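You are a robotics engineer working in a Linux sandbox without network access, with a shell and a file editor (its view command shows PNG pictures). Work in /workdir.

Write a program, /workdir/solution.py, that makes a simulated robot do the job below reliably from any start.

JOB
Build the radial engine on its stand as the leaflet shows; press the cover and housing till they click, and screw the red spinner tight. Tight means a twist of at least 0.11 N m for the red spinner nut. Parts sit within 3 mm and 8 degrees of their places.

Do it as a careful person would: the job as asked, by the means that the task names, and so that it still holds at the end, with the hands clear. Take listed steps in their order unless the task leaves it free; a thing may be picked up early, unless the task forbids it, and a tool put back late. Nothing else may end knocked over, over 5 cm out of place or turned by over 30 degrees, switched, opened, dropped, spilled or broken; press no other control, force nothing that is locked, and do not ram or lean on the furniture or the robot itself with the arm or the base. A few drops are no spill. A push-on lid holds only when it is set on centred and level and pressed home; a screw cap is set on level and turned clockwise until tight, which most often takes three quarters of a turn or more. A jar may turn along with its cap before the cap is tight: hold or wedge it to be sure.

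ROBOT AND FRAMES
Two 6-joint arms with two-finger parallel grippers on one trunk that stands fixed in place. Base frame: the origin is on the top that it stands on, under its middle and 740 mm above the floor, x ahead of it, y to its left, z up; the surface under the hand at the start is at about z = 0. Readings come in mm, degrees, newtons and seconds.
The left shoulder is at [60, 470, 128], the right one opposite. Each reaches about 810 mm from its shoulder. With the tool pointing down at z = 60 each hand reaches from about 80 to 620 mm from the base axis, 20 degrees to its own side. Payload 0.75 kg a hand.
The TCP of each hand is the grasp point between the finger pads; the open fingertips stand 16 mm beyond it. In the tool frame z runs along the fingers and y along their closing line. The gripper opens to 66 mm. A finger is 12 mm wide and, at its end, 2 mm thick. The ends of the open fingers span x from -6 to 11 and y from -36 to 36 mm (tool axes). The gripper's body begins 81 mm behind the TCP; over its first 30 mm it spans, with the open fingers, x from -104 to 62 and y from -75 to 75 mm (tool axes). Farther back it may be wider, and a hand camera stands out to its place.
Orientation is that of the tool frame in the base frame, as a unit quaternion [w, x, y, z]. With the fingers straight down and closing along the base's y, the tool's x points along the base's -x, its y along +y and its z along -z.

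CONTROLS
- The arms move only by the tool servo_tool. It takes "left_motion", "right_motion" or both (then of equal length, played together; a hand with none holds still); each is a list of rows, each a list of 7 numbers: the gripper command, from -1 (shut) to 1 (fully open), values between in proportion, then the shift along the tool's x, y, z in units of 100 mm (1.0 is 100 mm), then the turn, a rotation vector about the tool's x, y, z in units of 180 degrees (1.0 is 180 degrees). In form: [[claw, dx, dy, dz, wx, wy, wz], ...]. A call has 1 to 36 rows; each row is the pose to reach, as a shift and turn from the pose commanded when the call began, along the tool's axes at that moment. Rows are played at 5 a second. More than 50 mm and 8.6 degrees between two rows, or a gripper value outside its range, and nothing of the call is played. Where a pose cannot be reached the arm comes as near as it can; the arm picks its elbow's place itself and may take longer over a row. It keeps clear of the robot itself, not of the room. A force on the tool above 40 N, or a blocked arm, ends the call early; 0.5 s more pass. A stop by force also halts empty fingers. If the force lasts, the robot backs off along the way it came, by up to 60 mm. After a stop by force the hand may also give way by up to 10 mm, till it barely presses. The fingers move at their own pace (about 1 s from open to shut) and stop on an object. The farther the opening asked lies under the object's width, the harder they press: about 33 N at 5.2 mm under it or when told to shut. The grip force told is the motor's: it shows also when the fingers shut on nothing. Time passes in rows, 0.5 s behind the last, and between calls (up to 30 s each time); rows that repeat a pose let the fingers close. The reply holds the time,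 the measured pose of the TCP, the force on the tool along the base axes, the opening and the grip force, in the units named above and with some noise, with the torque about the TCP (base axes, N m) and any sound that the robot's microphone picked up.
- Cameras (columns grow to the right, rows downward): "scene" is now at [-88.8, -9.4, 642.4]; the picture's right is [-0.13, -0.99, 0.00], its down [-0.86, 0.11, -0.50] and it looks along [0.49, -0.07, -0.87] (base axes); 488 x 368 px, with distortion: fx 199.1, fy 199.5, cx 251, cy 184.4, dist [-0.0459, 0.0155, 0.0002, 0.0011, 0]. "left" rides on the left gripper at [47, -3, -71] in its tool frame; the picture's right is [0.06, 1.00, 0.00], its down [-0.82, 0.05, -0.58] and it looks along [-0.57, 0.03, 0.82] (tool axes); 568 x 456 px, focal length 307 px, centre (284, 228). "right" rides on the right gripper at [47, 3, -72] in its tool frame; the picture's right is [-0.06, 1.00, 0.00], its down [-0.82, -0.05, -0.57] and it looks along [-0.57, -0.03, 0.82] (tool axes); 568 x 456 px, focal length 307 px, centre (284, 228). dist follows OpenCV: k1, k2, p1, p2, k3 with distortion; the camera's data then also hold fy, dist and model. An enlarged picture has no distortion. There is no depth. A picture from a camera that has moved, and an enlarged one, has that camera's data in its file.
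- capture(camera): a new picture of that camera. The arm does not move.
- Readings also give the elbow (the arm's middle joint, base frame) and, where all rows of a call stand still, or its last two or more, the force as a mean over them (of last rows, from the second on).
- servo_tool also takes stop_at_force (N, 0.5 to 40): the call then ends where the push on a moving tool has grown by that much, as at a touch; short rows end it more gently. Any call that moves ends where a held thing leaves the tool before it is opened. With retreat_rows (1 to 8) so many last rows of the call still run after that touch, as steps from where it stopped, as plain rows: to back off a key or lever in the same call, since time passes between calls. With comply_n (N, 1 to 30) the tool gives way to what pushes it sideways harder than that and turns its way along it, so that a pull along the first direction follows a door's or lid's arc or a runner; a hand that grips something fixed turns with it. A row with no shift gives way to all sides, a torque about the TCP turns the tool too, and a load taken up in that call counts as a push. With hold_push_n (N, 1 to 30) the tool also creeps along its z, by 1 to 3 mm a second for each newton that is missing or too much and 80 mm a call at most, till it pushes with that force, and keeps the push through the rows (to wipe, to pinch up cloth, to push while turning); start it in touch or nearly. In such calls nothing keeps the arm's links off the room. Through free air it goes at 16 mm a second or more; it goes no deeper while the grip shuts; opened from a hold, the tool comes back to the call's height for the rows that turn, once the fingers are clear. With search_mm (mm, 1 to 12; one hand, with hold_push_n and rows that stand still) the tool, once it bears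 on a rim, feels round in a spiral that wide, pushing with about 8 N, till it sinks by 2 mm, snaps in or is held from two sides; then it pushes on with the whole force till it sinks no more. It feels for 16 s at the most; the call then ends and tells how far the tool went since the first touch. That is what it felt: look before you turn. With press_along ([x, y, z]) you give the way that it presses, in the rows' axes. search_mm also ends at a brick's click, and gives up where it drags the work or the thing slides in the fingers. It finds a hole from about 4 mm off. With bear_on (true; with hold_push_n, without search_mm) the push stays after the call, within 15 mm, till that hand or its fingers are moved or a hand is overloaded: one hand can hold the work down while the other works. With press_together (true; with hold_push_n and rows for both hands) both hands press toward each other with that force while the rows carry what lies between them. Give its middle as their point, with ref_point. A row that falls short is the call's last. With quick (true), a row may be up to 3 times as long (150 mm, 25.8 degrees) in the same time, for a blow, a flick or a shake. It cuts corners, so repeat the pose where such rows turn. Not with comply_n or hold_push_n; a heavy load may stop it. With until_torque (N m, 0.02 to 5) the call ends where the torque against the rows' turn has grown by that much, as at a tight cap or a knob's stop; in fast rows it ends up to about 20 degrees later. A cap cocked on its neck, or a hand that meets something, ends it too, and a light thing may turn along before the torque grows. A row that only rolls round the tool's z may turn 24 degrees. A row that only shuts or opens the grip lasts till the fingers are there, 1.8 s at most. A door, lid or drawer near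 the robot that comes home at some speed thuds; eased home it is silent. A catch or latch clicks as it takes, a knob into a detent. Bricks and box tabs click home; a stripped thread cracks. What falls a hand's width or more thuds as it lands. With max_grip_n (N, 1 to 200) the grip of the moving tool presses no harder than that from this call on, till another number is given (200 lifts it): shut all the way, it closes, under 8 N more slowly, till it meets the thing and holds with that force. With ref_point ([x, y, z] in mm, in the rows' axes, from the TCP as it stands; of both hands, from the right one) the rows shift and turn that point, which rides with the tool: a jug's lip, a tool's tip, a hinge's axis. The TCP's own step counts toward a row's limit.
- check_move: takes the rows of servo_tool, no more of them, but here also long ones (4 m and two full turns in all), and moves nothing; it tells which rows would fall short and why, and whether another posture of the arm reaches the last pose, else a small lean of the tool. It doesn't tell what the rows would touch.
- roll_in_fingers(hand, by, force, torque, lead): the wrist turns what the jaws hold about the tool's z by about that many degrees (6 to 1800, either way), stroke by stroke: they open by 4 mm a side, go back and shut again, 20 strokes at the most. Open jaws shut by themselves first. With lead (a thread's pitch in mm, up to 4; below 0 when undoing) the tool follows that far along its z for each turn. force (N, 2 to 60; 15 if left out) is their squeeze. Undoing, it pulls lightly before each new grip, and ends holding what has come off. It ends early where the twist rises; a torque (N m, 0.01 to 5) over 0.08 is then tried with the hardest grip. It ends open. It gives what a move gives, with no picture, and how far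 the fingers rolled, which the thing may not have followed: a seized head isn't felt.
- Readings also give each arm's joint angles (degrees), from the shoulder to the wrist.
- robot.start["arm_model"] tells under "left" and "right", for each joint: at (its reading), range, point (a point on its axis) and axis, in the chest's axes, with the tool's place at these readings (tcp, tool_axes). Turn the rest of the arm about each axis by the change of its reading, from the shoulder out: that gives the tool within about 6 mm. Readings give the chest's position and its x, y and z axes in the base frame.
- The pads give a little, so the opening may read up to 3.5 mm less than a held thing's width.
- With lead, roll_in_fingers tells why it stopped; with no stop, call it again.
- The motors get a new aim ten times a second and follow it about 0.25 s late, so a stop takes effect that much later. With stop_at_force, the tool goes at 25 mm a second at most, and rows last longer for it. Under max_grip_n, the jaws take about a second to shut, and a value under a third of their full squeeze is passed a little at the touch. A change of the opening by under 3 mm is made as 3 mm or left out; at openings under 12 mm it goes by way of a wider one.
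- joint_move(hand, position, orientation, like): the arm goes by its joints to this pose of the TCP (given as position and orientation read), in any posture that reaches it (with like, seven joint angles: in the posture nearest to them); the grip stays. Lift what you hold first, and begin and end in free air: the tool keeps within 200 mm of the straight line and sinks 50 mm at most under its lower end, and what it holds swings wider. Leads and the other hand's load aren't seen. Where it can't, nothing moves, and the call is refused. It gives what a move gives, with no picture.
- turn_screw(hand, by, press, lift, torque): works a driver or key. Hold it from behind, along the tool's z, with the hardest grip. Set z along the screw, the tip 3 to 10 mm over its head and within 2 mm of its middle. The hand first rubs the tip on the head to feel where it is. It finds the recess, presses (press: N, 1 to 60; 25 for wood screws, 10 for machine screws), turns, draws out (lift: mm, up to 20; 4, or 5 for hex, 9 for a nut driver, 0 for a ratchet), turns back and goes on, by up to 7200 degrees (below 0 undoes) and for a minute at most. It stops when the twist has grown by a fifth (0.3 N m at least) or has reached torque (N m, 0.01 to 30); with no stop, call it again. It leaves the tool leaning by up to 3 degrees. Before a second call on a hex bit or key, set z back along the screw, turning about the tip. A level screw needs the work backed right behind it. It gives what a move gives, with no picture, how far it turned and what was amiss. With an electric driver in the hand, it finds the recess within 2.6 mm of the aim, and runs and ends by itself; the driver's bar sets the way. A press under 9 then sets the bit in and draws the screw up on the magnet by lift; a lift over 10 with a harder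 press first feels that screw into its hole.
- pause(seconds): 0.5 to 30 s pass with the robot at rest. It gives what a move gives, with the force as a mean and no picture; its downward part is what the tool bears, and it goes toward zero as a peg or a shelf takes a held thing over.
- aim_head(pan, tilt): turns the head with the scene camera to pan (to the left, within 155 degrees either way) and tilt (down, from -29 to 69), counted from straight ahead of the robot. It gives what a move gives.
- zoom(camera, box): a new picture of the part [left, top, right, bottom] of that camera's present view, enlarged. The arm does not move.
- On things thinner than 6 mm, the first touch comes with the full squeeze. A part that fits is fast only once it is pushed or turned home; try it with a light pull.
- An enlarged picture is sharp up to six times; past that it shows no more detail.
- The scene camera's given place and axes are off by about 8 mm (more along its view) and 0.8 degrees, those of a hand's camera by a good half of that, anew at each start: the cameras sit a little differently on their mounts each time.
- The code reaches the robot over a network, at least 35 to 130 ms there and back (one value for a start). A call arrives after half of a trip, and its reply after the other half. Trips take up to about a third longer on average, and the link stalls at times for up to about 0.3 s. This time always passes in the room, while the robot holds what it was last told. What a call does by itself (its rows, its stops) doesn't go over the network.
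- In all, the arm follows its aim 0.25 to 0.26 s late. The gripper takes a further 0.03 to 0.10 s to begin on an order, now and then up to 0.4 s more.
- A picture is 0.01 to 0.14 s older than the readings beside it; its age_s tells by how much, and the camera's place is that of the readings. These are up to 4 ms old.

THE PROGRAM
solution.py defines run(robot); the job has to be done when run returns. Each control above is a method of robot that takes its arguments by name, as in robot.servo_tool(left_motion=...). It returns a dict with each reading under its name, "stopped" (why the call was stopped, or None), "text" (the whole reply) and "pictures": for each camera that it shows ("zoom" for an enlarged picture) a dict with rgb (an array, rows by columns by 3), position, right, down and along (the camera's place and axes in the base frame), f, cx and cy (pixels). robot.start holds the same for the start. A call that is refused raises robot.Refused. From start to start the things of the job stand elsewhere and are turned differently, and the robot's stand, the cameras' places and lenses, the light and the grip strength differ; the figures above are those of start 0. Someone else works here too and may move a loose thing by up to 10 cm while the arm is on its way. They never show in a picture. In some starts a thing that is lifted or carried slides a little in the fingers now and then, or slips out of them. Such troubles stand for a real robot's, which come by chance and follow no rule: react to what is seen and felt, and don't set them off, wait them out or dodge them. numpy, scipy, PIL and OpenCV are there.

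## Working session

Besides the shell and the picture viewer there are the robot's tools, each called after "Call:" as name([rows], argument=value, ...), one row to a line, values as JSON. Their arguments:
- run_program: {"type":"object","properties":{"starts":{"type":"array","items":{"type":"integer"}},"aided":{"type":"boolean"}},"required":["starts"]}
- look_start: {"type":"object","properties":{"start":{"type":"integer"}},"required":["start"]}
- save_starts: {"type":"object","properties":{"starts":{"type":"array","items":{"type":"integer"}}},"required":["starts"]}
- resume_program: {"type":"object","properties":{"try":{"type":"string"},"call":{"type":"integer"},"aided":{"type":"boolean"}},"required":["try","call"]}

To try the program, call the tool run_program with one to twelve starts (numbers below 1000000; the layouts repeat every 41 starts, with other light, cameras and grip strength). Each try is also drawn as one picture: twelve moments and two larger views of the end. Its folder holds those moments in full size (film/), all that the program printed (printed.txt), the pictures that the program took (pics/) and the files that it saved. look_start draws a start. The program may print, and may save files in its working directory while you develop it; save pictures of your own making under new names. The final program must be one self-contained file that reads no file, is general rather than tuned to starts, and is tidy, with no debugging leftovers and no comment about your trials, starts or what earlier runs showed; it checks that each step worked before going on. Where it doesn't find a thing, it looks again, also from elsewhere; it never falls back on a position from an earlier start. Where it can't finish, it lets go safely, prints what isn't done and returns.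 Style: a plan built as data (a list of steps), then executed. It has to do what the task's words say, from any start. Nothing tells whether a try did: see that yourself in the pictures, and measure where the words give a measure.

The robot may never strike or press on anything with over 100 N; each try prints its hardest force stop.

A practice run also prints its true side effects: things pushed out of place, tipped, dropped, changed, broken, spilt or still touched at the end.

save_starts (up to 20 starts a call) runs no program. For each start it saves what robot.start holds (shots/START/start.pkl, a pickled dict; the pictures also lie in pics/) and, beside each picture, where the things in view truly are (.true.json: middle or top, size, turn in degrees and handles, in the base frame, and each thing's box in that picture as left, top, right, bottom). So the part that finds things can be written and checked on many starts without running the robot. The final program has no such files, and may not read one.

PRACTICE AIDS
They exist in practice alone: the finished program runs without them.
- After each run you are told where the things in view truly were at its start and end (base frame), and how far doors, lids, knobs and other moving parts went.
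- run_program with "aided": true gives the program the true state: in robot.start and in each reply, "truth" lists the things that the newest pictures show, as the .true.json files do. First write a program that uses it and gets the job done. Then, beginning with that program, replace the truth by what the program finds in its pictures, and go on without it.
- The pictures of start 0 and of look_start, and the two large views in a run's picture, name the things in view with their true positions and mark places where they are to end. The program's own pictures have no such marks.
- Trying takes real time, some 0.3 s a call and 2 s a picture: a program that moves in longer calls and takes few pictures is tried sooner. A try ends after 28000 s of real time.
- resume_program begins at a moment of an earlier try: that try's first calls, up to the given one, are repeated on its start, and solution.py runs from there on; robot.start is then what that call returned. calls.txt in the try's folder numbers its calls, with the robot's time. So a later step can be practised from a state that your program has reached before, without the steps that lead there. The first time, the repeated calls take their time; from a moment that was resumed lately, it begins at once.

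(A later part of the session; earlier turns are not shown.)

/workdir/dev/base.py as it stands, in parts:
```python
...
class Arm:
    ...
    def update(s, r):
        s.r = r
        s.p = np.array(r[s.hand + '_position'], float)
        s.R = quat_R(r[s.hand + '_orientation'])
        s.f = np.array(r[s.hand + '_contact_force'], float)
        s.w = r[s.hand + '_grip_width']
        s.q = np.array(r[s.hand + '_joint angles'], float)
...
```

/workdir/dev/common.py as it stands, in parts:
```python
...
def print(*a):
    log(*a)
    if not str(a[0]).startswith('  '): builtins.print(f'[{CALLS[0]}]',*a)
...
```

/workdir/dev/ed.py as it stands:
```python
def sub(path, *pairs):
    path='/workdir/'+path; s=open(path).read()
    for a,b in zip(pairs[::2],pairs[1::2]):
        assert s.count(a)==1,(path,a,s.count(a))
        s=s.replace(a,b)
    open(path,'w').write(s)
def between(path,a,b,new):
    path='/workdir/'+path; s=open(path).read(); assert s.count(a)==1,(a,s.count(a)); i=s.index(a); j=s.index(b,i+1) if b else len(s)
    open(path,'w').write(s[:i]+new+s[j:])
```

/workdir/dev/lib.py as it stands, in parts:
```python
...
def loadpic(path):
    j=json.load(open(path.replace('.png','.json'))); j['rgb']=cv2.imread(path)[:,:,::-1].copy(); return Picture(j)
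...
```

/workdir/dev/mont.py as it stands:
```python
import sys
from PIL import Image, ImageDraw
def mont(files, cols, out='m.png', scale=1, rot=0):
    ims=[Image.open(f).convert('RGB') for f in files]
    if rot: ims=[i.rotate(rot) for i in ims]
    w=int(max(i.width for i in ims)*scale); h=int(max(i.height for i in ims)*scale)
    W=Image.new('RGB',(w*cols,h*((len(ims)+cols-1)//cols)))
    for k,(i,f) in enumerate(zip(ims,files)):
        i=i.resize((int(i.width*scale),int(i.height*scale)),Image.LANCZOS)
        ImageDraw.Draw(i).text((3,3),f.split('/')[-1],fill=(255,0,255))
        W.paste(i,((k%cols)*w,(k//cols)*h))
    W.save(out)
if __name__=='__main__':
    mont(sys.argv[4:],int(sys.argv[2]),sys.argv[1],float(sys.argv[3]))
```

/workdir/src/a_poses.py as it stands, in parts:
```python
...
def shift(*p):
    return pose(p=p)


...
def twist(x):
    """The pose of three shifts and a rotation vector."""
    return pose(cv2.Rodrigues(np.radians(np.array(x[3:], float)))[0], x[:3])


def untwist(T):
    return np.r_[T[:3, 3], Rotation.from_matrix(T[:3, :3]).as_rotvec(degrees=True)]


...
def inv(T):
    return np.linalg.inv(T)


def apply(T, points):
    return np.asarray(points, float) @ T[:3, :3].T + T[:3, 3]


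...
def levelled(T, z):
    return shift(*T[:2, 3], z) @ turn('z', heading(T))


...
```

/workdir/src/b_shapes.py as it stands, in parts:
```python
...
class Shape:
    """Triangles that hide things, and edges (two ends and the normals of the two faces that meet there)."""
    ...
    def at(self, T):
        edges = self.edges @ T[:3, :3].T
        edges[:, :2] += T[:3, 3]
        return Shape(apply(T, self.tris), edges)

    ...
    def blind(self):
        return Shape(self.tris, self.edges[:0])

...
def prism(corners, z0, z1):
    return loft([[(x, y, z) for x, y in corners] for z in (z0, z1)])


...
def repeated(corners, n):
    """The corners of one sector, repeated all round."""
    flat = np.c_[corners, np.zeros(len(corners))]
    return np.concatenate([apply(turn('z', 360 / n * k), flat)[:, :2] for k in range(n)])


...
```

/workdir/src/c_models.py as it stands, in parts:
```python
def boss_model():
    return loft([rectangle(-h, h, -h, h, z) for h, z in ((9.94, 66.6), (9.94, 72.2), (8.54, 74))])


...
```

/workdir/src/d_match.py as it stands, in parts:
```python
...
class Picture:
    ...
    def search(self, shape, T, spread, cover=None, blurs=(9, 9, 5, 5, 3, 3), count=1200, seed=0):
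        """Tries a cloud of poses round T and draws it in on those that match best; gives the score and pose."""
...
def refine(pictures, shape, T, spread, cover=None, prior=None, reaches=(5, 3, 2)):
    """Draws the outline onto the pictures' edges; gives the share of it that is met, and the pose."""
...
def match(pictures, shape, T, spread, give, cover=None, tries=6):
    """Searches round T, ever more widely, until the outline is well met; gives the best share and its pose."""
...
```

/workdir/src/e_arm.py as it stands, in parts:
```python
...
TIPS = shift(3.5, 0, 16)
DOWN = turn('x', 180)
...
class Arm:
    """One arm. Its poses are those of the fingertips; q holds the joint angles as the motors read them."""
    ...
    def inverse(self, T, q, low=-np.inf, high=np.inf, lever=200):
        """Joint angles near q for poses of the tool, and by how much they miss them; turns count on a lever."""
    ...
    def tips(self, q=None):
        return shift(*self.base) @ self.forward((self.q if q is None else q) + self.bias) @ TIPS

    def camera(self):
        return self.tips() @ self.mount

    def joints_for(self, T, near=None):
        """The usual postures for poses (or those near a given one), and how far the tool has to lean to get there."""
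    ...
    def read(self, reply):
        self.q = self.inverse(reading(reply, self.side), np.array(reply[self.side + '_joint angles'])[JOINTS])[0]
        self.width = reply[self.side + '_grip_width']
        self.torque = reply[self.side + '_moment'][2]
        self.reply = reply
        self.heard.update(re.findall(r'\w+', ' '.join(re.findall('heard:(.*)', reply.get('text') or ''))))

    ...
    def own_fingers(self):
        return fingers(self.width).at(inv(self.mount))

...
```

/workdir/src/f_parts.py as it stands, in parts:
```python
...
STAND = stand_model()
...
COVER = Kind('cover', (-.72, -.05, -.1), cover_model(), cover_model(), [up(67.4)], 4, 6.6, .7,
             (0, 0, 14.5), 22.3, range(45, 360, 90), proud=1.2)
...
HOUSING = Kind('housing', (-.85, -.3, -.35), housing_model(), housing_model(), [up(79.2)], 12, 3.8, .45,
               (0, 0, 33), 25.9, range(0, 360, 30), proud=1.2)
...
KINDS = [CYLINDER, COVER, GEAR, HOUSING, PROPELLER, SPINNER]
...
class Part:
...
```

```bash
cd /workdir && p(){ echo "=== $1"; sed -n "$(($2-$3)),$(($2+$4))p" runs/040_start$1/log.txt | cut -c1-190; }; p 123 462 8 9; p 124 599 16 12; p 125 519 8 9; p 137 389 8 9; p 140 829 8 9; p 140 888 8 9
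```

```text
=== 123
[686]    held [ 5.42  0.92  0.09 -0.04 -0.4   8.47] 26.4
[694]    home_in [ 0.44 -0.13 -1.24  0.29  0.21 -0.08] [ 0.6 -2.4  3. ]
[696]       see_load spinner 0.55
[696]    held [ 5.44  0.81  0.1   0.01 -0.36  7.32] 26.2
[696]       see_engine stand 0.73
[696]    both: stand [362.42  18.84   0.65   0.16  -0.29  -0.19] rel [-0.56  1.   17.67  0.1  -0.24  1.25]
[704]    lined up [ 0.06  0.15  4.73  0.51 -0.83 -0.02]
[705]    sink [8.7] [-3.7  5.2  3.5] load z 141.1
[706]    servo_tool SAYS ['heard: pop']
[706]    roll (np.float64(312.8916019254851), 10) True -159.7 0.11 140.0
[707]       YAWS {'propeller': (87.0, 127.0), 'cover': (91.0, 80.0), 'housing': (136.0, 110.0), 'nut': (38.0, 155.0)} nut-housing 262.0
[709]       see_load spinner 0.50
[709]    held [ 4.73  1.1  -0.05 -0.14 -0.16 12.93] 25.8
[709]       see_engine stand 0.64
[709]    both: stand [361.15  19.91   0.34   0.83   0.8    0.16] rel [-0.46 -0.49  4.99  0.65 -1.07 41.68]
[711]    servo_tool SAYS ['heard: snap']
[711]    grip (35.8,) 35.8
[715]       see_engine stand 0.59
=== 124
[783]    sink [9.9] [-4.6  2.5 15.6] load z 5.8
[785]    grip (35.9,) 36.0
[787] put down spinner [251.27 303.18   5.     0.     0.     5.09]
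[787]   CHOOSE spinner [251.27 303.18   5.     0.     0.     5.09] seat 0 left grasp 90 0
[790]       locate spinner 0.87
[790]   CHOOSE spinner [252.79 300.94   7.06   0.25   0.03  -6.44] seat 0 left grasp 90 0
[792]    home_in [-0.39 -0.16  0.25  0.1  -0.29 -0.4 ] [-0.3 -2.8  3.2]
[794]    grip (0,) 26.5
[798]       see_load spinner 0.77
[798]    held [-0.69  5.15  3.1   0.24 -0.28 97.76] 26.5
[807]    home_in [ 0.99 -0.5   0.01  3.94  3.08  0.03] [-0.2 -1.3  3. ]
[809]       see_load spinner 0.63
[809]    held [ -0.88   5.12   3.14   0.09  -0.19 100.01] 26.5
[809]       see_engine stand 0.78
[809]    both: stand [410.05  13.03   0.29  -0.01  -0.13   5.13] rel [-1.24  0.32 14.68  2.71  4.16 -2.1 ]
[817]    lined up [-0.08  0.26  3.9   2.33  3.86 -0.07]
[818]    joint_move SAYS ['heard: pop, pop']
[818]    sink [7.9] [ 2.4 -5.3 11.8] load z 140.6
[819]    servo_tool SAYS ['heard: snap']
[819]    roll (np.float64(292.13395511667227), 10) True -159.8 0.15 142.7
[820]       YAWS {'propeller': (93.0, 128.0), 'cover': (-176.0, 80.0), 'housing': (80.0, 111.0), 'nut': (-144.0, 157.0)} nut-housing 136.0
[822]       see_load spinner 0.57
[822]    held [-0.23  5.45  1.3   0.98 -3.6  96.77] 26.1
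[822]       see_engine stand 0.72
[822]    both: stand [410.22  14.51   1.28   0.3    0.04   5.21] rel [ 0.79  0.24  5.4   0.26  0.98 71.29]
[824]    grip (35.9,) 36.0
[828]       see_engine stand 0.76
[828]       see_seat spinner 0.67
[828]    seat [ 0.13 -0.15  5.74  0.25  0.07 -2.32]
=== 125
[765]    held [ 4.62  2.5   1.77  0.71 -0.18 23.99] 25.9
[768]    home_in [-0.23 -0.36  0.85 -0.12  0.08  0.35] [ 0.9 -2.4  3.9]
[770]       see_load spinner 0.74
[770]    held [ 4.65  2.39  1.75  0.63 -0.18 23.03] 25.9
[770]       see_engine stand 0.71
[770]    both: stand [381.95  29.14   0.61   0.07  -0.34   0.74] rel [-0.74  0.22 15.72 -0.26 -0.3   0.76]
[772]    lined up [ 0.1  -0.55  3.62 -0.01 -0.25  0.16]
[773]    sink [7.6] [-9.3 12.8  0.8] load z 141.5
[774]    servo_tool SAYS ['heard: pop']
[774]    roll (np.float64(298.5606326902998), 10) True -159.7 0.14 141.7
[775]       YAWS {'propeller': (90.0, 127.0), 'cover': (0.0, 80.0), 'housing': (78.0, 110.0), 'nut': (41.0, 155.0)} nut-housing 323.0
[777]       see_load spinner 0.66
[777]    held [ 4.48  2.4   1.29  0.08 -0.47 24.87] 25.7
[777]       see_engine stand 0.76
[777]    both: stand [380.94  29.06   0.34   0.03   0.37   1.09] rel [ 0.27 -0.55  5.35  0.5   0.19 59.89]
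[779]    servo_tool SAYS ['heard: snap']
[779]    grip (35.7,) 35.8
[783]       see_engine stand 0.75
=== 137
[570]    held [  -0.58   -1.39    0.76   -0.59    0.62 -111.06] 26.2
[575]    home_in [ 0.04  0.07 -1.33  0.36  0.16 -0.38] [ 1.  -0.7  2.1]
[577]       see_load spinner 0.61
[577]    held [  -0.41   -1.4     0.87   -0.27    0.57 -106.38] 25.9
[577]       see_engine stand 0.74
[577]    both: stand [377.12  19.31   0.95   0.02  -0.11   0.28] rel [ 0.16 -0.29 17.39 -0.38  0.01 -4.35]
[581]    lined up [ 0.22  0.12  4.3  -0.5   0.06 -0.02]
[582]    sink [8.3] [-6.8  7.9  1.9] load z 140.9
[583]    servo_tool SAYS ['heard: pop']
[583]    roll (np.float64(321.8391849898409), 10) True -159.8 0.06 140.5
[584]       YAWS {'propeller': (91.0, 127.0), 'cover': (2.0, 80.0), 'housing': (-155.0, 110.0), 'nut': (32.0, 155.0)} nut-housing 187.0
[586]       see_load spinner 0.59
[586]    held [  -0.33   -1.3     0.44    0.82    0.85 -104.95] 25.9
[586]       see_engine stand 0.73
[586]    both: stand [377.09  20.37   0.09   0.46   0.56   0.71] rel [-0.33  0.48  5.23 -1.01 -0.12 36.43]
[588]    servo_tool SAYS ['heard: snap']
[588]    grip (35.9,) 36.0
[592]       see_engine stand 0.73
=== 140
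[1190]       see_seat spinner 0.74
[1190]    seat [-0.19 -0.17 -0.14  0.13 -0.12 -1.47]
[1191]    grip (48,) 48.3
[1192]    roll (np.float64(-106.54743405523159), 22) True -53.8 -0.07 136.9
[1193]    roll (np.float64(-106.89628736277062), 22) True 52.9 -0.04 134.9
[1194]    roll (np.float64(-107.10522906744484), 22) True 160.2 -0.06 133.4
[1196]    home_in [ 0.1   0.55 -0.    0.05 -0.15  0.08] [ 0.8 -1.5  2.7]
[1197]    grip (0,) 25.9
[1198]    servo_tool SAYS ['heard: pop']
[1198]    roll (np.float64(320.0802737756258), 12) True -159.5 0.1 139.8
[1199]       YAWS {'propeller': (-10.0, 127.0), 'cover': (2.0, 80.0), 'housing': (52.0, 110.0), 'nut': (-149.0, 153.0)} nut-housing 159.0
[1201]    servo_tool SAYS ['heard: snap']
[1201]    grip (48,) 48.0
[1203]       see_engine stand 0.60
[1203]       see_seat spinner 0.77
[1203]    seat [-0.54 -0.5  -0.16  0.93 -0.78 -3.64]
[1204]    grip (48,) 48.0
[1205]    roll (np.float64(-106.57589504983919), 22) True -53.5 -0.08 134.5
=== 140
[1257]    roll (25, 3.2) True 135.2 0.11 134.7
[1258]       YAWS {'propeller': (-178.0, 127.0), 'cover': (2.0, 80.0), 'housing': (52.0, 110.0), 'nut': (74.0, 150.0)} nut-housing 22.0
[1259]    roll (25, 3.2) True 110.1 0.14 134.5
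[1260]       YAWS {'propeller': (175.0, 127.0), 'cover': (2.0, 80.0), 'housing': (52.0, 110.0), 'nut': (49.0, 150.0)} nut-housing 357.0
[1261]    roll (25, 3.2) True 85.5 0.26 134.0
[1262]       YAWS {'propeller': (151.0, 127.0), 'cover': (1.0, 80.0), 'housing': (52.0, 110.0), 'nut': (25.0, 150.0)} nut-housing 333.0
[1263]    roll (25, 3.2) True 60.5 0.46 133.2
[1264]       YAWS {'propeller': (130.0, 127.0), 'cover': (-3.0, 80.0), 'housing': (41.0, 110.0), 'nut': (5.0, 150.0)} nut-housing 324.0
[1265]    servo_tool SAYS ['heard: pop']
[1265]    roll (25, 3.2) True 36.0 0.62 132.4
[1266]       YAWS {'propeller': (121.0, 127.0), 'cover': (-4.0, 80.0), 'housing': (32.0, 110.0), 'nut': (-4.0, 150.0)} nut-housing 324.0
[1266] The spinner took 0.38 N m.
[1268]    grip (36.2,) 36.5
[1270] STEP press the housing till it clicks t 1254.7 real 3130
[1272]       see_engine stand 0.70
[1274]    home_in [ 0.82 -0.51 -0.88 -0.05 -0.21  0.32] [-0.5 -0.4  3.5]
[1276]    push (10,) [370.25  20.8  109.69] [ 0.8  0.9 13.3]
[1277]    servo_tool SAYS ['heard: snap']
```

```bash
cd /workdir && awk '/STEP fit cylinder 7/{f=1} f{print} /STEP set the cover/{if(f) exit}' runs/040_start140/log.txt | grep -v "see_load\|held" | cut -c1-170 | head -130
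```

```text
[267] STEP fit cylinder 7 t 264.5 real 589
[267]   CHOOSE cylinder [451.56 457.25   5.     0.     0.   130.05] seat -103 left grasp 180 18
[270]       locate cylinder 0.78
[270]   CHOOSE cylinder [456.6  458.61   2.75  -7.4    3.96 118.71] seat -103 left grasp 180 18
[273]       locate cylinder 0.69
[273]   CHOOSE cylinder [456.99 458.11   1.55  -7.04   3.82 118.79] seat -103 left grasp 180 18
[277]    home_in [ 0.41 -0.09 -0.51 -0.17  0.03  0.19] [ 1.2 -0.6  2.6]
[279]    grip (0,) 20.2
[288]    home_in [-0.76 -0.29 -0.1  -0.14 -0.27  0.15] [ 0.4 -1.2  2.9]
[290]       see_engine stand 0.56
[290]    both: stand [364.91  21.     0.7    0.11   1.06  -0.18] rel [ 1.31 -0.91 31.35 -0.07  0.21  0.2 ]
[298]    lined up [ 0.07 -0.12  2.42  0.01  0.04 -0.3 ]
[299]    sink [6.4] [ 1.7 -2.9  5.8] load z 66.4
[302]    home_in [0.91 0.44 0.62 0.12 0.36 0.27] [-1.7  1.4  1.5]
[304]       see_engine stand 0.47
[304]       see_engine stand 0.47
[304]    both: stand [366.02  22.69   0.36   1.08   0.52  -0.21] rel [-0.25  0.12 31.86 -1.27 -0.54 -0.27]
[306]    lined up [ 0.31  0.06  4.61  0.23 -0.56  0.18]
[307]    sink [8.6] [ 2.1 -1.   7.3] load z 67.0
[310]    home_in [-0.29  0.19 -0.62  0.19 -0.21 -0.03] [ 0.  -1.3  3.2]
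[312]       see_engine stand 0.52
[312]    both: stand [366.53  22.46   0.14   1.02   0.21  -0.11] rel [-0.11 -0.05 32.51 -0.67 -0.02 -0.16]
[318]    lined up [0.51 0.03 3.86 0.19 0.05 0.1 ]
[319]    sink [7.9] [-5.6  7.4  5.5] load z 66.7
[322]    home_in [ 0.47 -0.19 -0.55 -0.05  0.28  0.27] [ 0.8 -1.   2.6]
[324]       see_engine stand 0.54
[324]    both: stand [366.69  22.59   0.49   1.    -0.09   0.02] rel [-0.59  0.03 31.84 -0.32  0.54 -0.33]
[328]    lined up [-0.02  0.23  3.78  0.08 -0.43 -0.07]
[329]    sink [7.8] [-5.7  8.4  4.7] load z 66.7
[332]    home_in [ 0.45 -0.44  1.11  0.29 -0.3   0.09] [-1.8  3.1  1.3]
[334]       see_engine stand 0.48
[334]       see_engine stand 0.48
[334]    both: stand [365.63  22.14  -0.21   0.77   0.42  -0.22] rel [-0.33  0.17 30.88  0.17  0.33  0.05]
[344]    lined up [ 0.18  0.29  4.75  0.19 -0.18  0.27]
[345]    sink [8.7] [-6.1  7.3  5. ] load z 66.7
[348]    home_in [-0.25  0.13 -0.94  0.23  0.17  0.05] [ 1.  -1.6  3. ]
[350]       see_engine stand 0.46
[350]       see_engine stand 0.47
[350]    both: stand [366.1   22.91   0.53   1.     0.66  -0.06] rel [ 0.49 -0.69 32.09 -0.21  0.21 -0.26]
[358]    lined up [ 0.61  0.23  4.26  0.31 -0.22 -0.11]
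[359]    sink [8.3] [-0.2  0.   8. ] load z 66.6
[362]    home_in [-0.17 -0.11  0.1  -0.19  0.21 -0.16] [0.2 0.4 2.9]
[364]       see_engine stand 0.49
[364]       see_engine stand 0.50
[364]    both: stand [367.16  22.02   0.72   0.62  -0.45  -0.04] rel [-0.44  0.05 31.58 -1.21  0.87  0.22]
[368]    lined up [ 0.09  0.21  3.75  0.34 -0.27 -0.21]
[369]    sink [7.8] [-2.3  2.3  5.8] load z 67.0
[372]    home_in [ 0.49  0.25  0.14  0.17  0.01 -0.27] [-0.3 -0.2  2.9]
[374]       see_engine stand 0.50
[374]       see_engine stand 0.50
[374]    both: stand [365.39  20.8   -0.18  -0.48   1.06  -0.18] rel [-0.02  0.05 31.32  0.74  1.54  0.33]
[378]    lined up [ 0.53  0.08  3.88  0.37 -0.09 -0.29]
[379]    sink [7.9] [-5.8  8.6  4. ] load z 67.4
[382]    home_in [ 0.13 -0.79 -0.14  0.09 -0.07  0.  ] [ 0.4 -1.4  3.9]
[384]       see_engine stand 0.48
[384]       see_engine stand 0.49
[384]    both: stand [365.98  22.56   0.7    1.01   0.32  -0.09] rel [-0.67 -0.54 31.93 -0.61 -1.3  -0.12]
[394]    lined up [-0.15  0.19  3.88  0.24 -0.13 -0.11]
[395]    sink [7.9] [ 3.3 -4.4  8.3] load z 66.9
[398]    home_in [ 0.09  0.39  0.39 -0.1  -0.06  0.16] [ 1.  -1.   3.3]
[400]       see_engine stand 0.52
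[400]    both: stand [365.53  20.95  -0.04  -0.19   1.03  -0.22] rel [ 0.08  0.05 31.23  0.58  1.5   0.05]
[402]    lined up [ 0.35 -0.01  3.11 -0.09 -0.15  0.2 ]
[403]    sink [7.1] [ 3.4 -5.   7.9] load z 67.5
[404] Trouble: the cylinder does not find its way in.
[404] failed: fit cylinder 7
[404] STEP recover t 388.4 real 922
[411]    home_in [ 0.37 -0.32 -0.33  0.04 -0.34 -0.12] [-0.8 -0.8  2.5]
[412]    sink [9.7] [-1.1  1.8  6.8] load z 5.7
[414]    grip (30.2,) 29.4
[416] put down cylinder [235.99 113.28   5.     0.     0.    39.79]
[428]    found all stand [365.7   20.46   0.     0.     0.     0.23]
[428]        cylinder [235. 113.   5.   0.   0.  40.]
[428]        cover [ 441. -184.    5.    0.    0.    0.]
[428]        gear [ 370. -406.    5.    0.    0.    0.]
[428]        gear [ 352. -183.    5.    0.    0.   -0.]
[428]        gear [ 313. -261.    5.    0.    0.   -0.]
[428]        gear [ 328. -418.    5.    0.    0.    0.]
[428]        housing [ 422. -316.    5.    0.    0.   -0.]
[428]        propeller [216. -32.   5.   0.   0.  96.]
[428]        spinner [198. 242.   5.   0.   0.   0.]
[428]        true finned cylinder [240.0, 108.0, 18.0] [56.0, 22.0, 25.0] 39.0 tilt 0
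[428]        true planet gear [356.0, -189.0, 12.0] [19.0, 18.0, 13.0] -177.0 tilt 0
[428]        true planet gear [333.0, -427.0, 7.0] [19.0, 18.0, 13.0] 169.0 tilt 0
[428]        true planet gear [372.0, -413.0, 12.0] [19.0, 18.0, 13.0] -148.0 tilt 0
[428]        true planet gear [316.0, -267.0, 12.0] [19.0, 18.0, 13.0] -111.0 tilt 0
[428]        true wooden propeller [220.0, -37.0, 12.0] [228.0, 26.0, 14.0] -85.0 tilt 0
[428]        true crankcase cover [445.0, -190.0, 18.0] [90.0, 90.0, 25.0] -90.0 tilt 0
[428]        true blue gear housing [425.0, -323.0, 37.0] [79.0, 79.0, 63.0] 28.0 tilt 0
[428]        true red spinner nut [208.0, 240.0, 21.0] [28.0, 28.0, 31.0] 168.0 tilt 0
[428] STEP fit cylinder 7 t 409.6 real 981
[428]   CHOOSE cylinder [235.22 112.52   5.     0.     0.    40.09] seat -103 left grasp 180 18
[431]       locate cylinder 0.67
[431]   CHOOSE cylinder [236.08 113.61   3.89   0.65  -1.43  39.69] seat -103 left grasp 180 18
[433]    home_in [-0.23  0.27 -0.36  0.05 -0.04  0.01] [-1.2 -0.9  2.4]
[435]    grip (0,) 20.2
[444]    home_in [ 0.05 -0.1   0.69  0.05 -0.22 -0.3 ] [ 0.8 -2.2  3.2]
[446]       see_engine stand 0.50
[446]       see_engine stand 0.53
[446]    both: stand [366.07  22.46   0.46   1.03   0.08   0.02] rel [ 0.8  -0.41 31.09  0.1  -1.12  0.44]
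[452]    lined up [ 0.45  0.27  3.78  0.51 -0.22  0.22]
[453]    sink [7.8] [-2.9  3.   6.6] load z 66.6
[456]    home_in [ 0.75  0.26  0.34  0.09  0.18 -0.4 ] [ 0.1 -0.6  3.8]
[458]       see_engine stand 0.52
[458]    both: stand [366.48  22.57  -0.21   0.87   0.29  -0.05] rel [-0.15 -0.35 31.8   0.11  0.68  0.35]
[460]    lined up [ 0.31  0.24  3.97  0.53 -0.49 -0.29]
[461]    sink [8.] [-7.8 11.9  6.5] load z 66.7
[464]    home_in [-0.42  0.09 -0.07 -0.06 -0.01  0.21] [ 1.3 -1.7  2. ]
[466]       see_engine stand 0.52
[466]    both: stand [365.42  20.62  -0.29  -0.36   1.07  -0.07] rel [ 0.04  0.08 31.09  0.5   1.55 -0.15]
[470]    lined up [ 0.37  0.46  4.28  0.28 -0.12 -0.11]
[471]    sink [8.3] [-4.2  3.9  6.2] load z 67.1
[474]    home_in [ 0.08  0.15 -0.96  0.12  0.02  0.21] [ 0.  -0.7  2.7]
[476]       see_engine stand 0.50
[476]       see_engine stand 0.50
[476]    both: stand [365.33  21.35   1.17   0.63   0.03  -0.16] rel [-1.46  1.62 31.94 -0.86 -0.78 -0.11]
[478]    lined up [ 0.05  0.1   3.03  0.25 -0.33  0.37]
[479]    sink [7.] [-5.5  7.9  4.1] load z 66.9
[486]    home_in [-0.31  0.04 -0.07 -0.24 -0.16  0.37] [ 1.3 -1.8  2.1]
[488]       see_engine stand 0.49
[488]       see_engine stand 0.49
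[488]    both: stand [365.18  20.84  -0.24  -0.45   1.11  -0.22] rel [ 1.46 -0.87 32.34  1.17  1.28 -0.17]
[494]    lined up [ 0.68  0.13  3.76  0.44 -0.58 -0.49]
[495]    sink [7.8] [-5.   7.7  5.5] load z 67.3
[498]    home_in [-0.33  0.21  0.74  0.12 -0.22  0.12] [ 0.8 -1.3  2.8]
[500]       see_engine stand 0.51
[500]    both: stand [365.33  20.72  -0.2   -0.34   0.98  -0.19] rel [ 0.24  0.25 31.25 -0.1   0.23 -0.16]
[502]    lined up [ 0.29 -0.05  4.71  0.43 -0.18 -0.07]
[503]    sink [8.7] [-4.4  6.4  4.4] load z 67.5
[506]    home_in [-0.12 -0.29 -1.09  0.17  0.07  0.28] [ 1.1 -1.   3.7]
```

```bash
cd /workdir && awk '/STEP fit cylinder 7/{f=1} f{print} /STEP set the cover/{if(f) exit}' runs/040_start140/log.txt | grep -v "see_load\|held" | cut -c1-170 | tail -32; ls runs/040_start140/pics | head -5; ls runs/040_start140/pics | wc -l; rm -f m.png; python3 dev/mont.py m.png 1 1.4 runs/040_start140/d0304.jpg runs/040_start140/d0400.jpg
```

```text
[726]        true finned cylinder [241.0, 108.0, 18.0] [56.0, 22.0, 25.0] 59.0 tilt 0
[726]        true planet gear [356.0, -189.0, 12.0] [19.0, 18.0, 13.0] -177.0 tilt 0
[726]        true planet gear [333.0, -427.0, 7.0] [19.0, 18.0, 13.0] 169.0 tilt 0
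[726]        true planet gear [372.0, -413.0, 12.0] [19.0, 18.0, 13.0] -148.0 tilt 0
[726]        true planet gear [316.0, -267.0, 12.0] [19.0, 18.0, 13.0] -111.0 tilt 0
[726]        true wooden propeller [220.0, -37.0, 12.0] [228.0, 26.0, 14.0] -85.0 tilt 0
[726]        true crankcase cover [445.0, -190.0, 18.0] [90.0, 90.0, 25.0] -90.0 tilt 0
[726]        true blue gear housing [425.0, -323.0, 37.0] [79.0, 79.0, 63.0] 28.0 tilt 0
[726]        true red spinner nut [208.0, 240.0, 21.0] [28.0, 28.0, 31.0] 168.0 tilt 0
[726] STEP fit cylinder 7 t 673.8 real 1573
[726]   CHOOSE cylinder [236.48 112.83   5.     0.     0.    60.04] seat -103 left grasp 180 18
[729]       locate cylinder 0.80
[729]   CHOOSE cylinder [236.94 113.93   5.33   0.22  -0.6   59.55] seat -103 left grasp 180 18
[731]    home_in [ 0.1   0.07 -0.52 -0.11  0.1   0.  ] [-0.4 -0.9  3.8]
[733]    grip (0,) 20.2
[742]    home_in [ 0.15 -0.32 -0.42 -0.07 -0.04 -0.5 ] [ 0.4 -0.7  3.3]
[744]       see_engine stand 0.51
[744]    both: stand [364.84  20.8    0.16  -0.36   1.11  -0.11] rel [ 0.18 -0.26 31.42  0.96  0.56  0.83]
[746]    lined up [ 0.34  0.46  3.6   0.27 -0.17 -0.16]
[747]    sink [7.6] [ 0.2 -1.2  5.4] load z 67.4
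[750]    home_in [-0.16  0.49  0.27  0.06 -0.05 -0.15] [ 0.6 -0.7  2.3]
[752]       see_engine stand 0.53
[752]    both: stand [365.48  22.13   2.21   0.87   0.21   0.27] rel [-0.24  0.72 30.29 -0.65 -1.25 -0.29]
[758]    lined up [ 0.54  0.25  3.55  0.18 -0.1  -0.18]
[759]    sink [7.6] [-8.1  9.6  1.1] load z 65.2
[762]       see_engine stand 0.74
[762]    both: stand [365.28  20.81   0.54   0.59  -0.15   0.35] rel [ 0.19  0.12 -0.2  -0.41 -0.2   0.06]
[764]    grip (30.2,) 30.4
[768]       see_engine stand 0.67
[768]       see_seat cylinder 0.71
[768]    seat [ 0.67  0.3  -0.79 -0.04 -0.46  0.31]
[768] STEP set the cover on t 714.9 real 1655
000_left.json
000_left.png
000_right.json
000_right.png
000_scene.json
688
```

View /workdir/m.png

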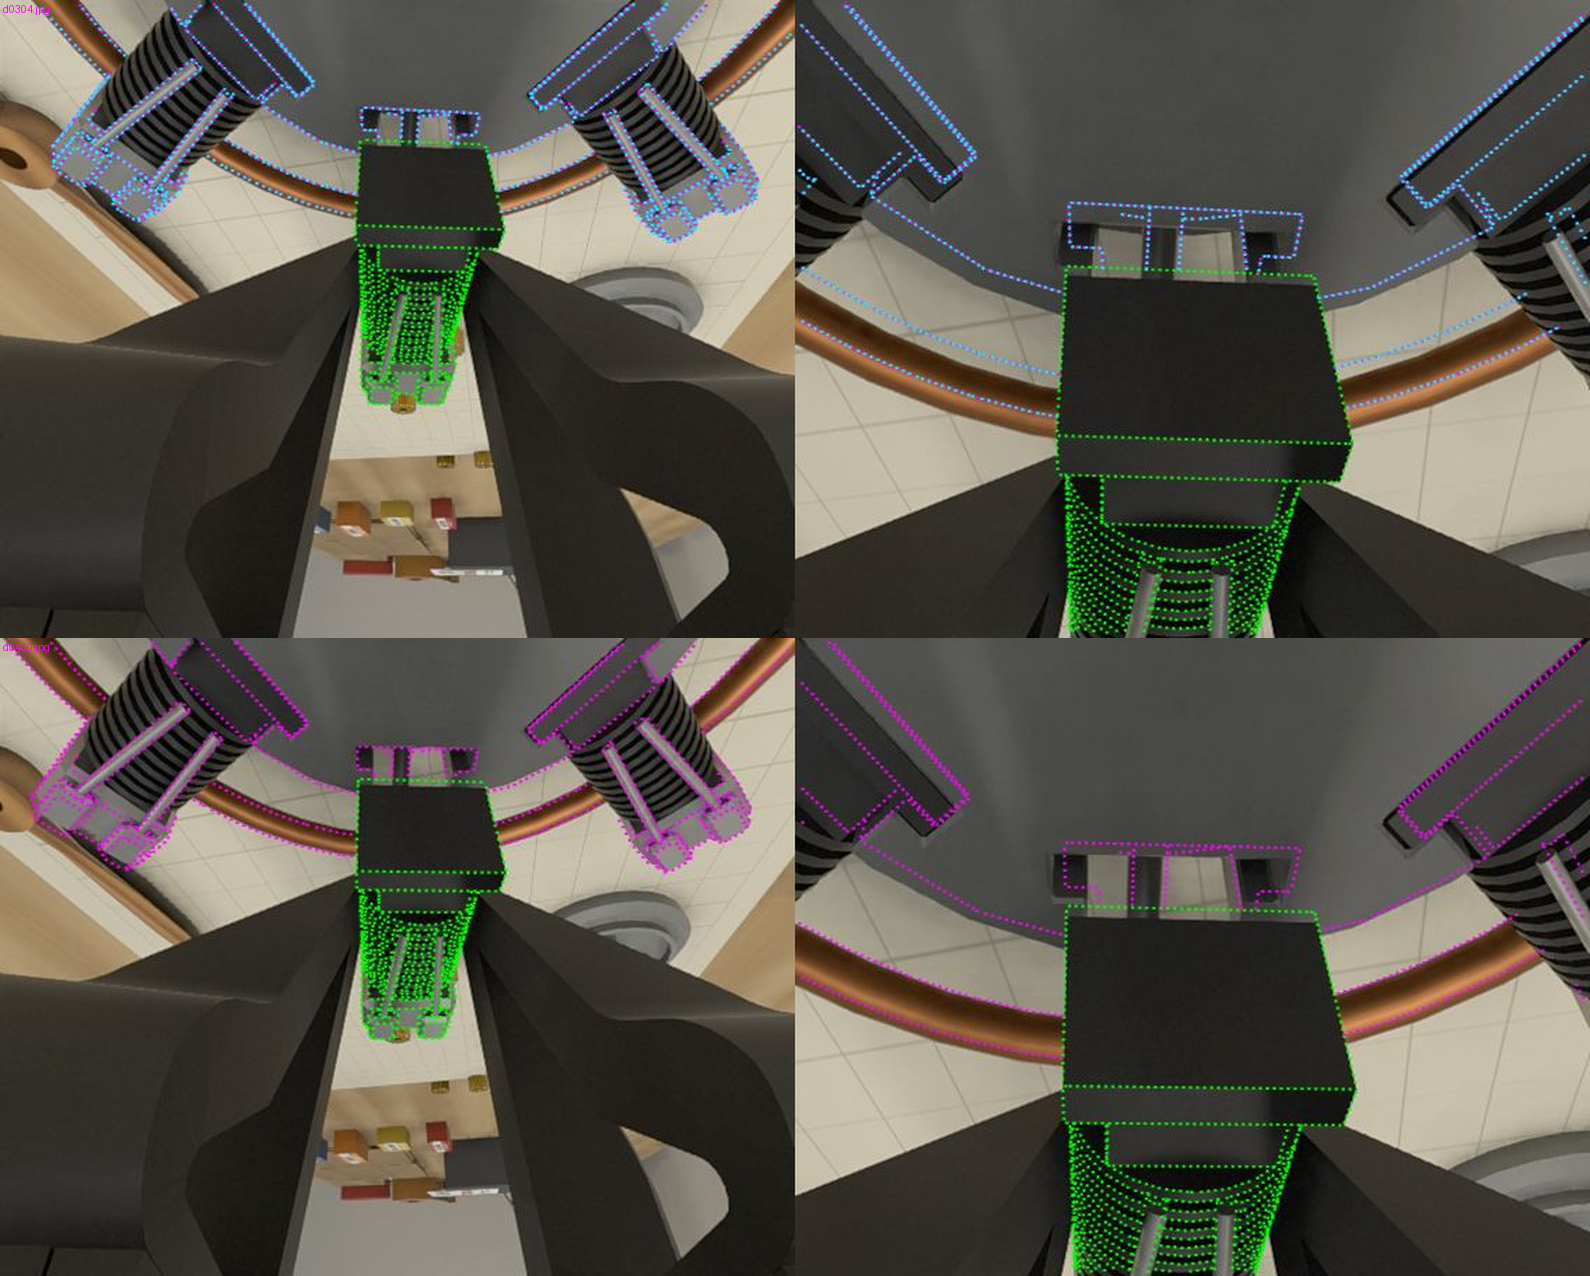

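```bash
cd /workdir && cat dev/lib.py; echo ------; cat dev/r1.py; echo -----; ls runs/040_start140/pics | sed -n '5,16p;680,690p'; cat runs/040_start140/pics/$(ls runs/040_start140/pics | grep zoom.json | sed -n 30p); sed -n 300,306p runs/040_start140/calls.txt | cut -c1-250; ls runs
```

```text
import glob,pickle,sys,json,time
for _f in sorted(glob.glob('/workdir/src/[a-y]_*.py')):
    exec(compile(open(_f).read(),_f,'exec'))
np.set_printoptions(precision=2,suppress=True,linewidth=200)
def loadpic(path):
    j=json.load(open(path.replace('.png','.json'))); j['rgb']=cv2.imread(path)[:,:,::-1].copy(); return Picture(j)
def draw(pic,shape,T,cover=None,scale=1,col=(0,255,0),im=None,gamma=.7):
    if im is None:
        im=cv2.resize(pic.rgb,None,fx=scale,fy=scale,interpolation=cv2.INTER_CUBIC); im=(255*(im/255.)**gamma).astype(np.uint8)
    if shape is None: return im
    P,D=pic.outline(shape,T,cover,gap=3.5/scale)
    for u in pic.project(apply(T,P))*scale: cv2.circle(im,(int(u[0]*8-4),int(u[1]*8-4)),4,col,-1,cv2.LINE_AA,3)
    return im
def tile(ims,cols,out='/workdir/m.png'):
    h=max(i.shape[0] for i in ims); w=max(i.shape[1] for i in ims)
    W=np.zeros((h*((len(ims)+cols-1)//cols),w*cols,3),np.uint8)
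    for k,i in enumerate(ims): W[k//cols*h:k//cols*h+i.shape[0],k%cols*w:k%cols*w+i.shape[1]]=i
    cv2.imwrite(out,W[:,:,::-1])
def bundle(fn,par,free,views,reaches,camw=(.3,.5)):
    """views: [picture, pose]; fits the model's numbers and every view's pose"""
    par=dict(par); Ts=[v[1] for v in views]; T0=list(Ts)
    for R in reaches:
        sh=fn(**par); obs=[]; a,b=sh.edges[:,0],sh.edges[:,1]; L=np.linalg.norm(b-a,axis=1)+1e-9; U=(b-a)/L[:,None]
        for (pic,_),T in zip(views,Ts):
            P,D=pic.outline(sh,T,None,3)
            k=np.array([np.argmin(np.linalg.norm(p-a,axis=1)+np.linalg.norm(p-b,axis=1)-L+(1-U@d)) for p,d in zip(P,D)])
            t=np.linalg.norm(P-a[k],axis=1)/L[k]
            uv,n=pic.normals(T,P,D); wh,sc=pic.crossings(uv,n,int(R+.99)); j=(sc*np.exp(-.5*(wh/R*1.3)**2)).argmax(1); ar=np.arange(len(j)); ok=sc[ar,j]>.3
            obs.append((pic,k[ok],t[ok],(uv+n*wh[ar,j][:,None])[ok],n[ok],np.sqrt(sc[ar,j][ok])))
        cache={}; x0=np.r_[[par[k] for k in free],np.zeros(6*len(views))]
        def f(x):
            key=tuple(x[:len(free)])
            if key not in cache: cache[key]=fn(**{**par,**dict(zip(free,x))}).edges
            e=cache[key]; xc=x[len(free):].reshape(-1,6); res=[]; pr=[]
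            for (pic,k,t,tg,n,w),T,Tz,c in zip(obs,Ts,T0,xc):
                res.append(((pic.project(apply(T@twist(c),e[k,0]+(e[k,1]-e[k,0])*t[:,None]))-tg)*n).sum(1)*w)
                pr.append(untwist(inv(Tz)@T@twist(c))*np.repeat(camw,3))
            r=np.concatenate(res); c=max(.4,R/4); r=np.sign(r)*c*np.sqrt(np.log1p((r/c)**2))
            return np.r_[r,np.ravel(pr),.3*(x-x0)[:len(free)]]
        o=least_squares(f,x0,max_nfev=8,x_scale='jac')
        par.update(zip(free,o.x)); Ts=[T@twist(c) for T,c in zip(Ts,o.x[len(free):].reshape(-1,6))]
    sd=np.sqrt(np.diag(np.linalg.pinv(o.jac.T@o.jac)))
    print('rms',np.sqrt((o.fun**2).mean()).round(3),len(o.fun)); print(', '.join(f'{k}={par[k]:.2f}({s:.2f})' for k,s in zip(free,sd)))
    return par,Ts
------
exec(open('/workdir/dev/lib.py').read())
import os
def state(d,name):
    for f in sorted(glob.glob(f'/workdir/runs/{d}/s_*.pkl'),key=lambda f:int(f.split('_')[-1][:-4])):
        x=pickle.load(open(f,'rb'))
        if x[-1]==name: break
    arms=[]
    for dd in x[1]:
        a=Arm.__new__(Arm); a.__dict__.update(dd); arms.append(a)
    return x[0],arms,f
-----
000_scene.json
000_scene.png
007_scene.json
007_scene.png
008_zoom.json
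008_zoom.png
009_zoom.json
009_zoom.png
010_zoom.json
010_zoom.png
011_zoom.json
011_zoom.png
985_zoom.png
987_right.json
987_right.png
988_zoom.json
988_zoom.png
997_right.json
997_right.png
998_zoom.json
998_zoom.png
{"position": [400.8, 19.9, 215.0], "right": [0.4149, -0.9097, -0.0147], "down": [-0.8204, -0.3811, 0.4262], "along": [-0.3934, -0.1648, -0.9045], "f": 449.8, "cx": 283.3, "cy": 322.1, "age_s": 0.108}300 300.7 s joint_move
301 301.5 s joint_move
302 302.3 s joint_move
303 302.4 s capture
304 302.5 s zoom
305 305.8 s joint_move
306 306.6 s joint_move
002_start0
003_start0
004_start0
004_start1
005_start10
006_start4
006_start5
007_start4
008_start4
009_start4
010_start4
011_start4
012_start0
013_start0
014_start0
015_start0
016_start0
017_start0
017_start1
018_start0
018_start1
019_start2
020_start2
021_start2
022_start2
023_start2
024_start2
025_start2
026_start2
027_start2
028_start2
029_start2
030_start2
031_start2
032_start2
033_start41
033_start42
033_start44
033_start45
033_start46
033_start47
033_start48
033_start49
033_start50
033_start51
033_start52
033_start53
034_start13
034_start14
034_start15
034_start16
034_start17
034_start18
034_start19
035_start18
035_start41
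035_start44
035_start49
036_start18
036_start83
036_start86
036_start87
036_start88
036_start89
036_start91
036_start92
036_start93
036_start94
036_start95
036_start96
037_start86
038_start86
039_start86
040_start123
040_start124
040_start125
040_start126
040_start127
040_start131
040_start132
040_start137
040_start138
040_start139
040_start140
040_start142
```

```bash
cd /workdir && cat > dev/mates.py <<'EOF'
exec(open('/workdir/dev/lib.py').read())
import os
KN={k.name:k for k in KINDS}
def vec(s): return np.array([float(x) for x in s.split()])
def samples(d):
    """every look before an insertion attempt, with its outcome"""
    root=f'/workdir/runs/{d}/'; L=open(root+'log.txt').read().split('\n'); out=[]
    s0=pickle.load(open(root+'s_0.pkl','rb')); m0={a['side']:a['mount'] for a in s0[1]}
    cur=None; attempt=0
    for i,l in enumerate(L):
        m=re.match(r'\[(\d+)\] STEP (.*) t ',l)
        if m: st=pickle.load(open(root+f's_{m[1]}.pkl','rb')); attempt=0
        m=re.match(r'\[(\d+)\] +CHOOSE (\w+) ',l)
        if m: kind=KN[m[2]]; attempt=0
        m=re.match(r'\[(\d+)\] +held \[(.*)\] (\S+)',l)
        if m: held=DOWN@inv(twist(vec(m[2]))); width=float(m[3])
        m=re.match(r'\[(\d+)\] +both: stand \[(.*)\] rel \[(.*)\]',l)
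        if m and 'lined up' in L[i+1]:
            n=int(m[1]); nxt=next((x for x in L[i+2:i+40] if 'home_in' in x or 'grip (' in x or 'Trouble' in x),'')
            ok='grip (' in nxt
            side=next((s for s in('left','right') if os.path.exists(root+f'pics/{n-1:03d}_{s}.png')),None)
            if side and os.path.exists(root+f'pics/{n:03d}_zoom.png'):
                out.append(dict(d=d,n=n,side=side,kind=kind.name,held=held,width=width,stand=twist(vec(m[2])),rel=twist(vec(m[3])),ok=ok,attempt=attempt,
                    arm=[a for a in st[1] if a['side']==side][0],m0=m0[side],fitted=st[4],lined=vec(re.search(r'lined up \[(.*)\]',L[i+1])[1])))
            attempt+=1
    return out
def setup(s):
    root=f"/workdir/runs/{s['d']}/pics/"; pics=[loadpic(root+f"{s['n']-1:03d}_{s['side']}.png"),loadpic(root+f"{s['n']:03d}_zoom.png")]
    a=Arm.__new__(Arm); a.__dict__.update(s['arm']); tips=pics[0].camera@inv(s['m0'])
    a.q=a.inverse(tips@inv(TIPS),a.joints_for(tips)[0])[0]; a.width=s['width']; kind=KN[s['kind']]
    key=shift(*kind.key); seat=inv(s['stand'])@a.tips()@s['held']@key@inv(s['rel'])@inv(key)
    seats=[x@t for x in kind.seats for t in kind.turns]; best=min(seats,key=lambda x:np.abs(untwist(inv(x)@seat)).sum())
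    load=inv(a.mount)@s['held']; stand=load@key@inv(s['rel'])@inv(key)@inv(best)
    return pics,a,kind,best,load,stand,[Part(KN[k],p) for k,p in s['fitted']]
if __name__=='__main__':
    S=[s for d in sorted(os.listdir('/workdir/runs')) if d[:3] in('036','040') for s in samples(d)]
    pickle.dump(S,open('/workdir/dev/mates.pkl','wb'))
    for k in KN: print(k,sum(s['kind']==k for s in S),sum(s['ok'] for s in S if s['kind']==k),'first',sum(s['ok'] for s in S if s['kind']==k and s['attempt']==0),sum(1 for s in S if s['kind']==k and s['attempt']==0))
EOF
OMP_NUM_THREADS=1 python3 dev/mates.py; for d in 040_start140 040_start139 040_start124; do ls runs/$d/pics | sed 's/_.*//' | sort -n | tail -1; done
```

```text
cylinder 35 26 first 17 20
cover 5 3 first 3 4
gear 26 16 first 13 16
housing 6 2 first 0 1
propeller 5 4 first 3 4
spinner 2 2 first 2 2
1375
1189
1065
```

```bash
cd /workdir && ls runs/040_start140/pics | grep png | sort -n | tr '\n' ' ' | cut -c1-1500; echo; grep -c capture runs/040_start140/calls.txt; grep -n "capture\|zoom" runs/040_start140/calls.txt | head -40 | cut -d: -f2 | tr '\n' ';'
```

```text
000_left.png 000_right.png 000_scene.png 007_scene.png 008_zoom.png 009_zoom.png 010_zoom.png 011_zoom.png 012_zoom.png 013_zoom.png 014_zoom.png 015_zoom.png 018_right.png 019_zoom.png 021_right.png 024_right.png 026_right.png 029_right.png 031_right.png 034_right.png 039_left.png 040_zoom.png 043_left.png 045_left.png 048_left.png 050_left.png 053_left.png 055_left.png 058_left.png 059_zoom.png 069_left.png 070_zoom.png 077_left.png 078_zoom.png 084_left.png 085_zoom.png 091_left.png 092_zoom.png 095_left.png 096_zoom.png 106_left.png 107_zoom.png 114_left.png 115_zoom.png 130_left.png 131_zoom.png 136_left.png 137_zoom.png 140_left.png 141_zoom.png 151_left.png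 152_zoom.png 159_left.png 160_zoom.png 170_left.png 171_zoom.png 176_left.png 177_zoom.png 183_left.png 184_zoom.png 186_left.png 187_zoom.png 190_left.png 191_zoom.png 198_left.png 199_zoom.png 204_left.png 205_zoom.png 210_left.png 211_zoom.png 216_left.png 217_zoom.png 220_left.png 221_zoom.png 228_left.png 229_zoom.png 236_left.png 237_zoom.png 251_left.png 252_zoom.png 257_left.png 258_zoom.png 261_left.png 262_zoom.png 271_left.png 272_zoom.png 279_left.png 280_zoom.png 291_left.png 292_zoom.png 298_left.png 299_zoom.png 301_left.png 302_zoom.png 304_left.png 305_zoom.png 315_left.png 316_zoom.png 323_left.png 324_zoom.png 337_left.png 338_zoom.png 346_left.png 347_zoom.png 358_left.png 359_zoom.png 369_left.png 370_zoom.png 385_left.png 386_zoom.png 400_left.png 401_zoom.png 410_left.png 412_zoom.png 421_left

174
6 9.3 s capture;7 9.4 s zoom;8 9.4 s zoom;9 9.5 s zoom;10 9.6 s zoom;11 9.6 s zoom;12 9.7 s zoom;13 9.8 s zoom;14 9.8 s zoom;16 16.9 s capture;17 16.9 s zoom;19 19.4 s capture;21 22.5 s capture;23 25.2 s capture;25 30.1 s capture;27 32.4 s capture;29 35.1 s capture;33 44.0 s capture;34 44.1 s zoom;36 46.2 s capture;38 49.4 s capture;40 52.1 s capture;42 56.9 s capture;44 59.2 s capture;46 61.9 s capture;48 66.5 s capture;49 66.5 s zoom;58 74.4 s capture;59 74.5 s zoom;65 82.8 s capture;66 82.9 s zoom;71 86.6 s capture;72 86.7 s zoom;77 90.9 s capture;78 91.0 s zoom;80 95.8 s capture;81 95.9 s zoom;90 104.1 s capture;91 104.2 s zoom;97 112.5 s capture;
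```

```bash
cd /workdir && python3 - <<'EOF'
exec(open('dev/ed.py').read())
sub('dev/mates.py',"    cur=None; attempt=0\n","""    cur=None; attempt=0
    calls=[int(l.split()[0]) for l in open(root+'calls.txt') if l.split()[-1] in('capture','zoom')]
    files=sorted((f for f in os.listdir(root+'pics') if f.endswith('png') and not f.startswith('000')),key=lambda f:int(f.split('_')[0]))
    assert len(calls)==len(files),(d,len(calls),len(files)); files=dict(zip(calls,files))
""",
"""            side=next((s for s in('left','right') if os.path.exists(root+f'pics/{n-1:03d}_{s}.png')),None)
            if side and os.path.exists(root+f'pics/{n:03d}_zoom.png'):
                out.append(dict(d=d,n=n,""","""            side=files[n-1].split('_')[1][:-4]
            if 1:
                out.append(dict(d=d,n=n,files=(files[n-1],files[n]),""",
"""[loadpic(root+f"{s['n']-1:03d}_{s['side']}.png"),loadpic(root+f"{s['n']:03d}_zoom.png")]""","[loadpic(root+f) for f in s['files']]")
EOF
OMP_NUM_THREADS=1 python3 dev/mates.py
```

```text
cylinder 285 208 first 151 174
cover 32 25 first 21 24
gear 194 128 first 79 99
housing 83 55 first 17 24
propeller 26 25 first 23 24
spinner 24 24 first 24 24
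```

```bash
cd /workdir && cat > dev/mates2.py <<'EOF'
src=open('/workdir/dev/mates.py').read().split("if __name__")[0]; exec(src)
from multiprocessing import Pool
S=pickle.load(open('/workdir/dev/mates.pkl','rb'))
MATE={'cylinder':None,'cover':None,'gear':COVER,'housing':COVER,'propeller':HOUSING,'spinner':HOUSING}
slot=[(33.77, 11.2), (38.27, 11.2), (38.27, 7.95), (44.65, 7.95)]
CASE=prism(repeated([(x,-y) for x,y in slot[::-1]]+slot+[(41.2,19.84)],7),45,66.6)+boss_model()
def model(kind,fitted,case=False):
    mate=MATE[kind.name]
    base=STAND.blind() if mate else (Shape(STAND.tris,CASE.edges) if case else STAND)
    return sum(((p.kind.plain.at(p.pose) if p.kind is mate else p.kind.plain.at(p.pose).blind()) for p in fitted),base)
def one(s):
    pics,a,kind,seat,load,stand,fitted=setup(s)
    cover=a.own_fingers()+kind.shape.at(load); res={}
    def delta(T): return apply(inv(stand@seat)@T@seat,kind.key)-kind.key
    lev=inv(a.camera())@levelled(a.camera()@stand,0)
    sh=model(kind,fitted)
    for name,f in dict(
        a=lambda: refine(pics,sh,stand,(2,2,2,.5,.5,3),cover),
        b=lambda: match(pics,sh,stand,(1,1,1,.4,.4,1),(2,2,2,.5,.5,3),cover,tries=2),
        c=lambda: refine(pics,sh,stand,(2,2,2,.5,.5,3),cover,reaches=(9,6,4,3,2)),
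        d=lambda: refine(pics,sh,stand,(2,2,2,.5,.5,3),cover,prior=lev,reaches=(9,6,4,3,2)),
        ).items():
        share,T=f(); res[name]=(share,delta(T),T)
    return res
if __name__=='__main__':
    t=time.time()
    with Pool(2) as p: R=p.map(one,S,8)
    pickle.dump(R,open('/workdir/dev/mates_r.pkl','wb')); print(time.time()-t)
EOF
OMP_NUM_THREADS=1 timeout 570 python3 dev/mates2.py
```

```text
175.72929072380066
```

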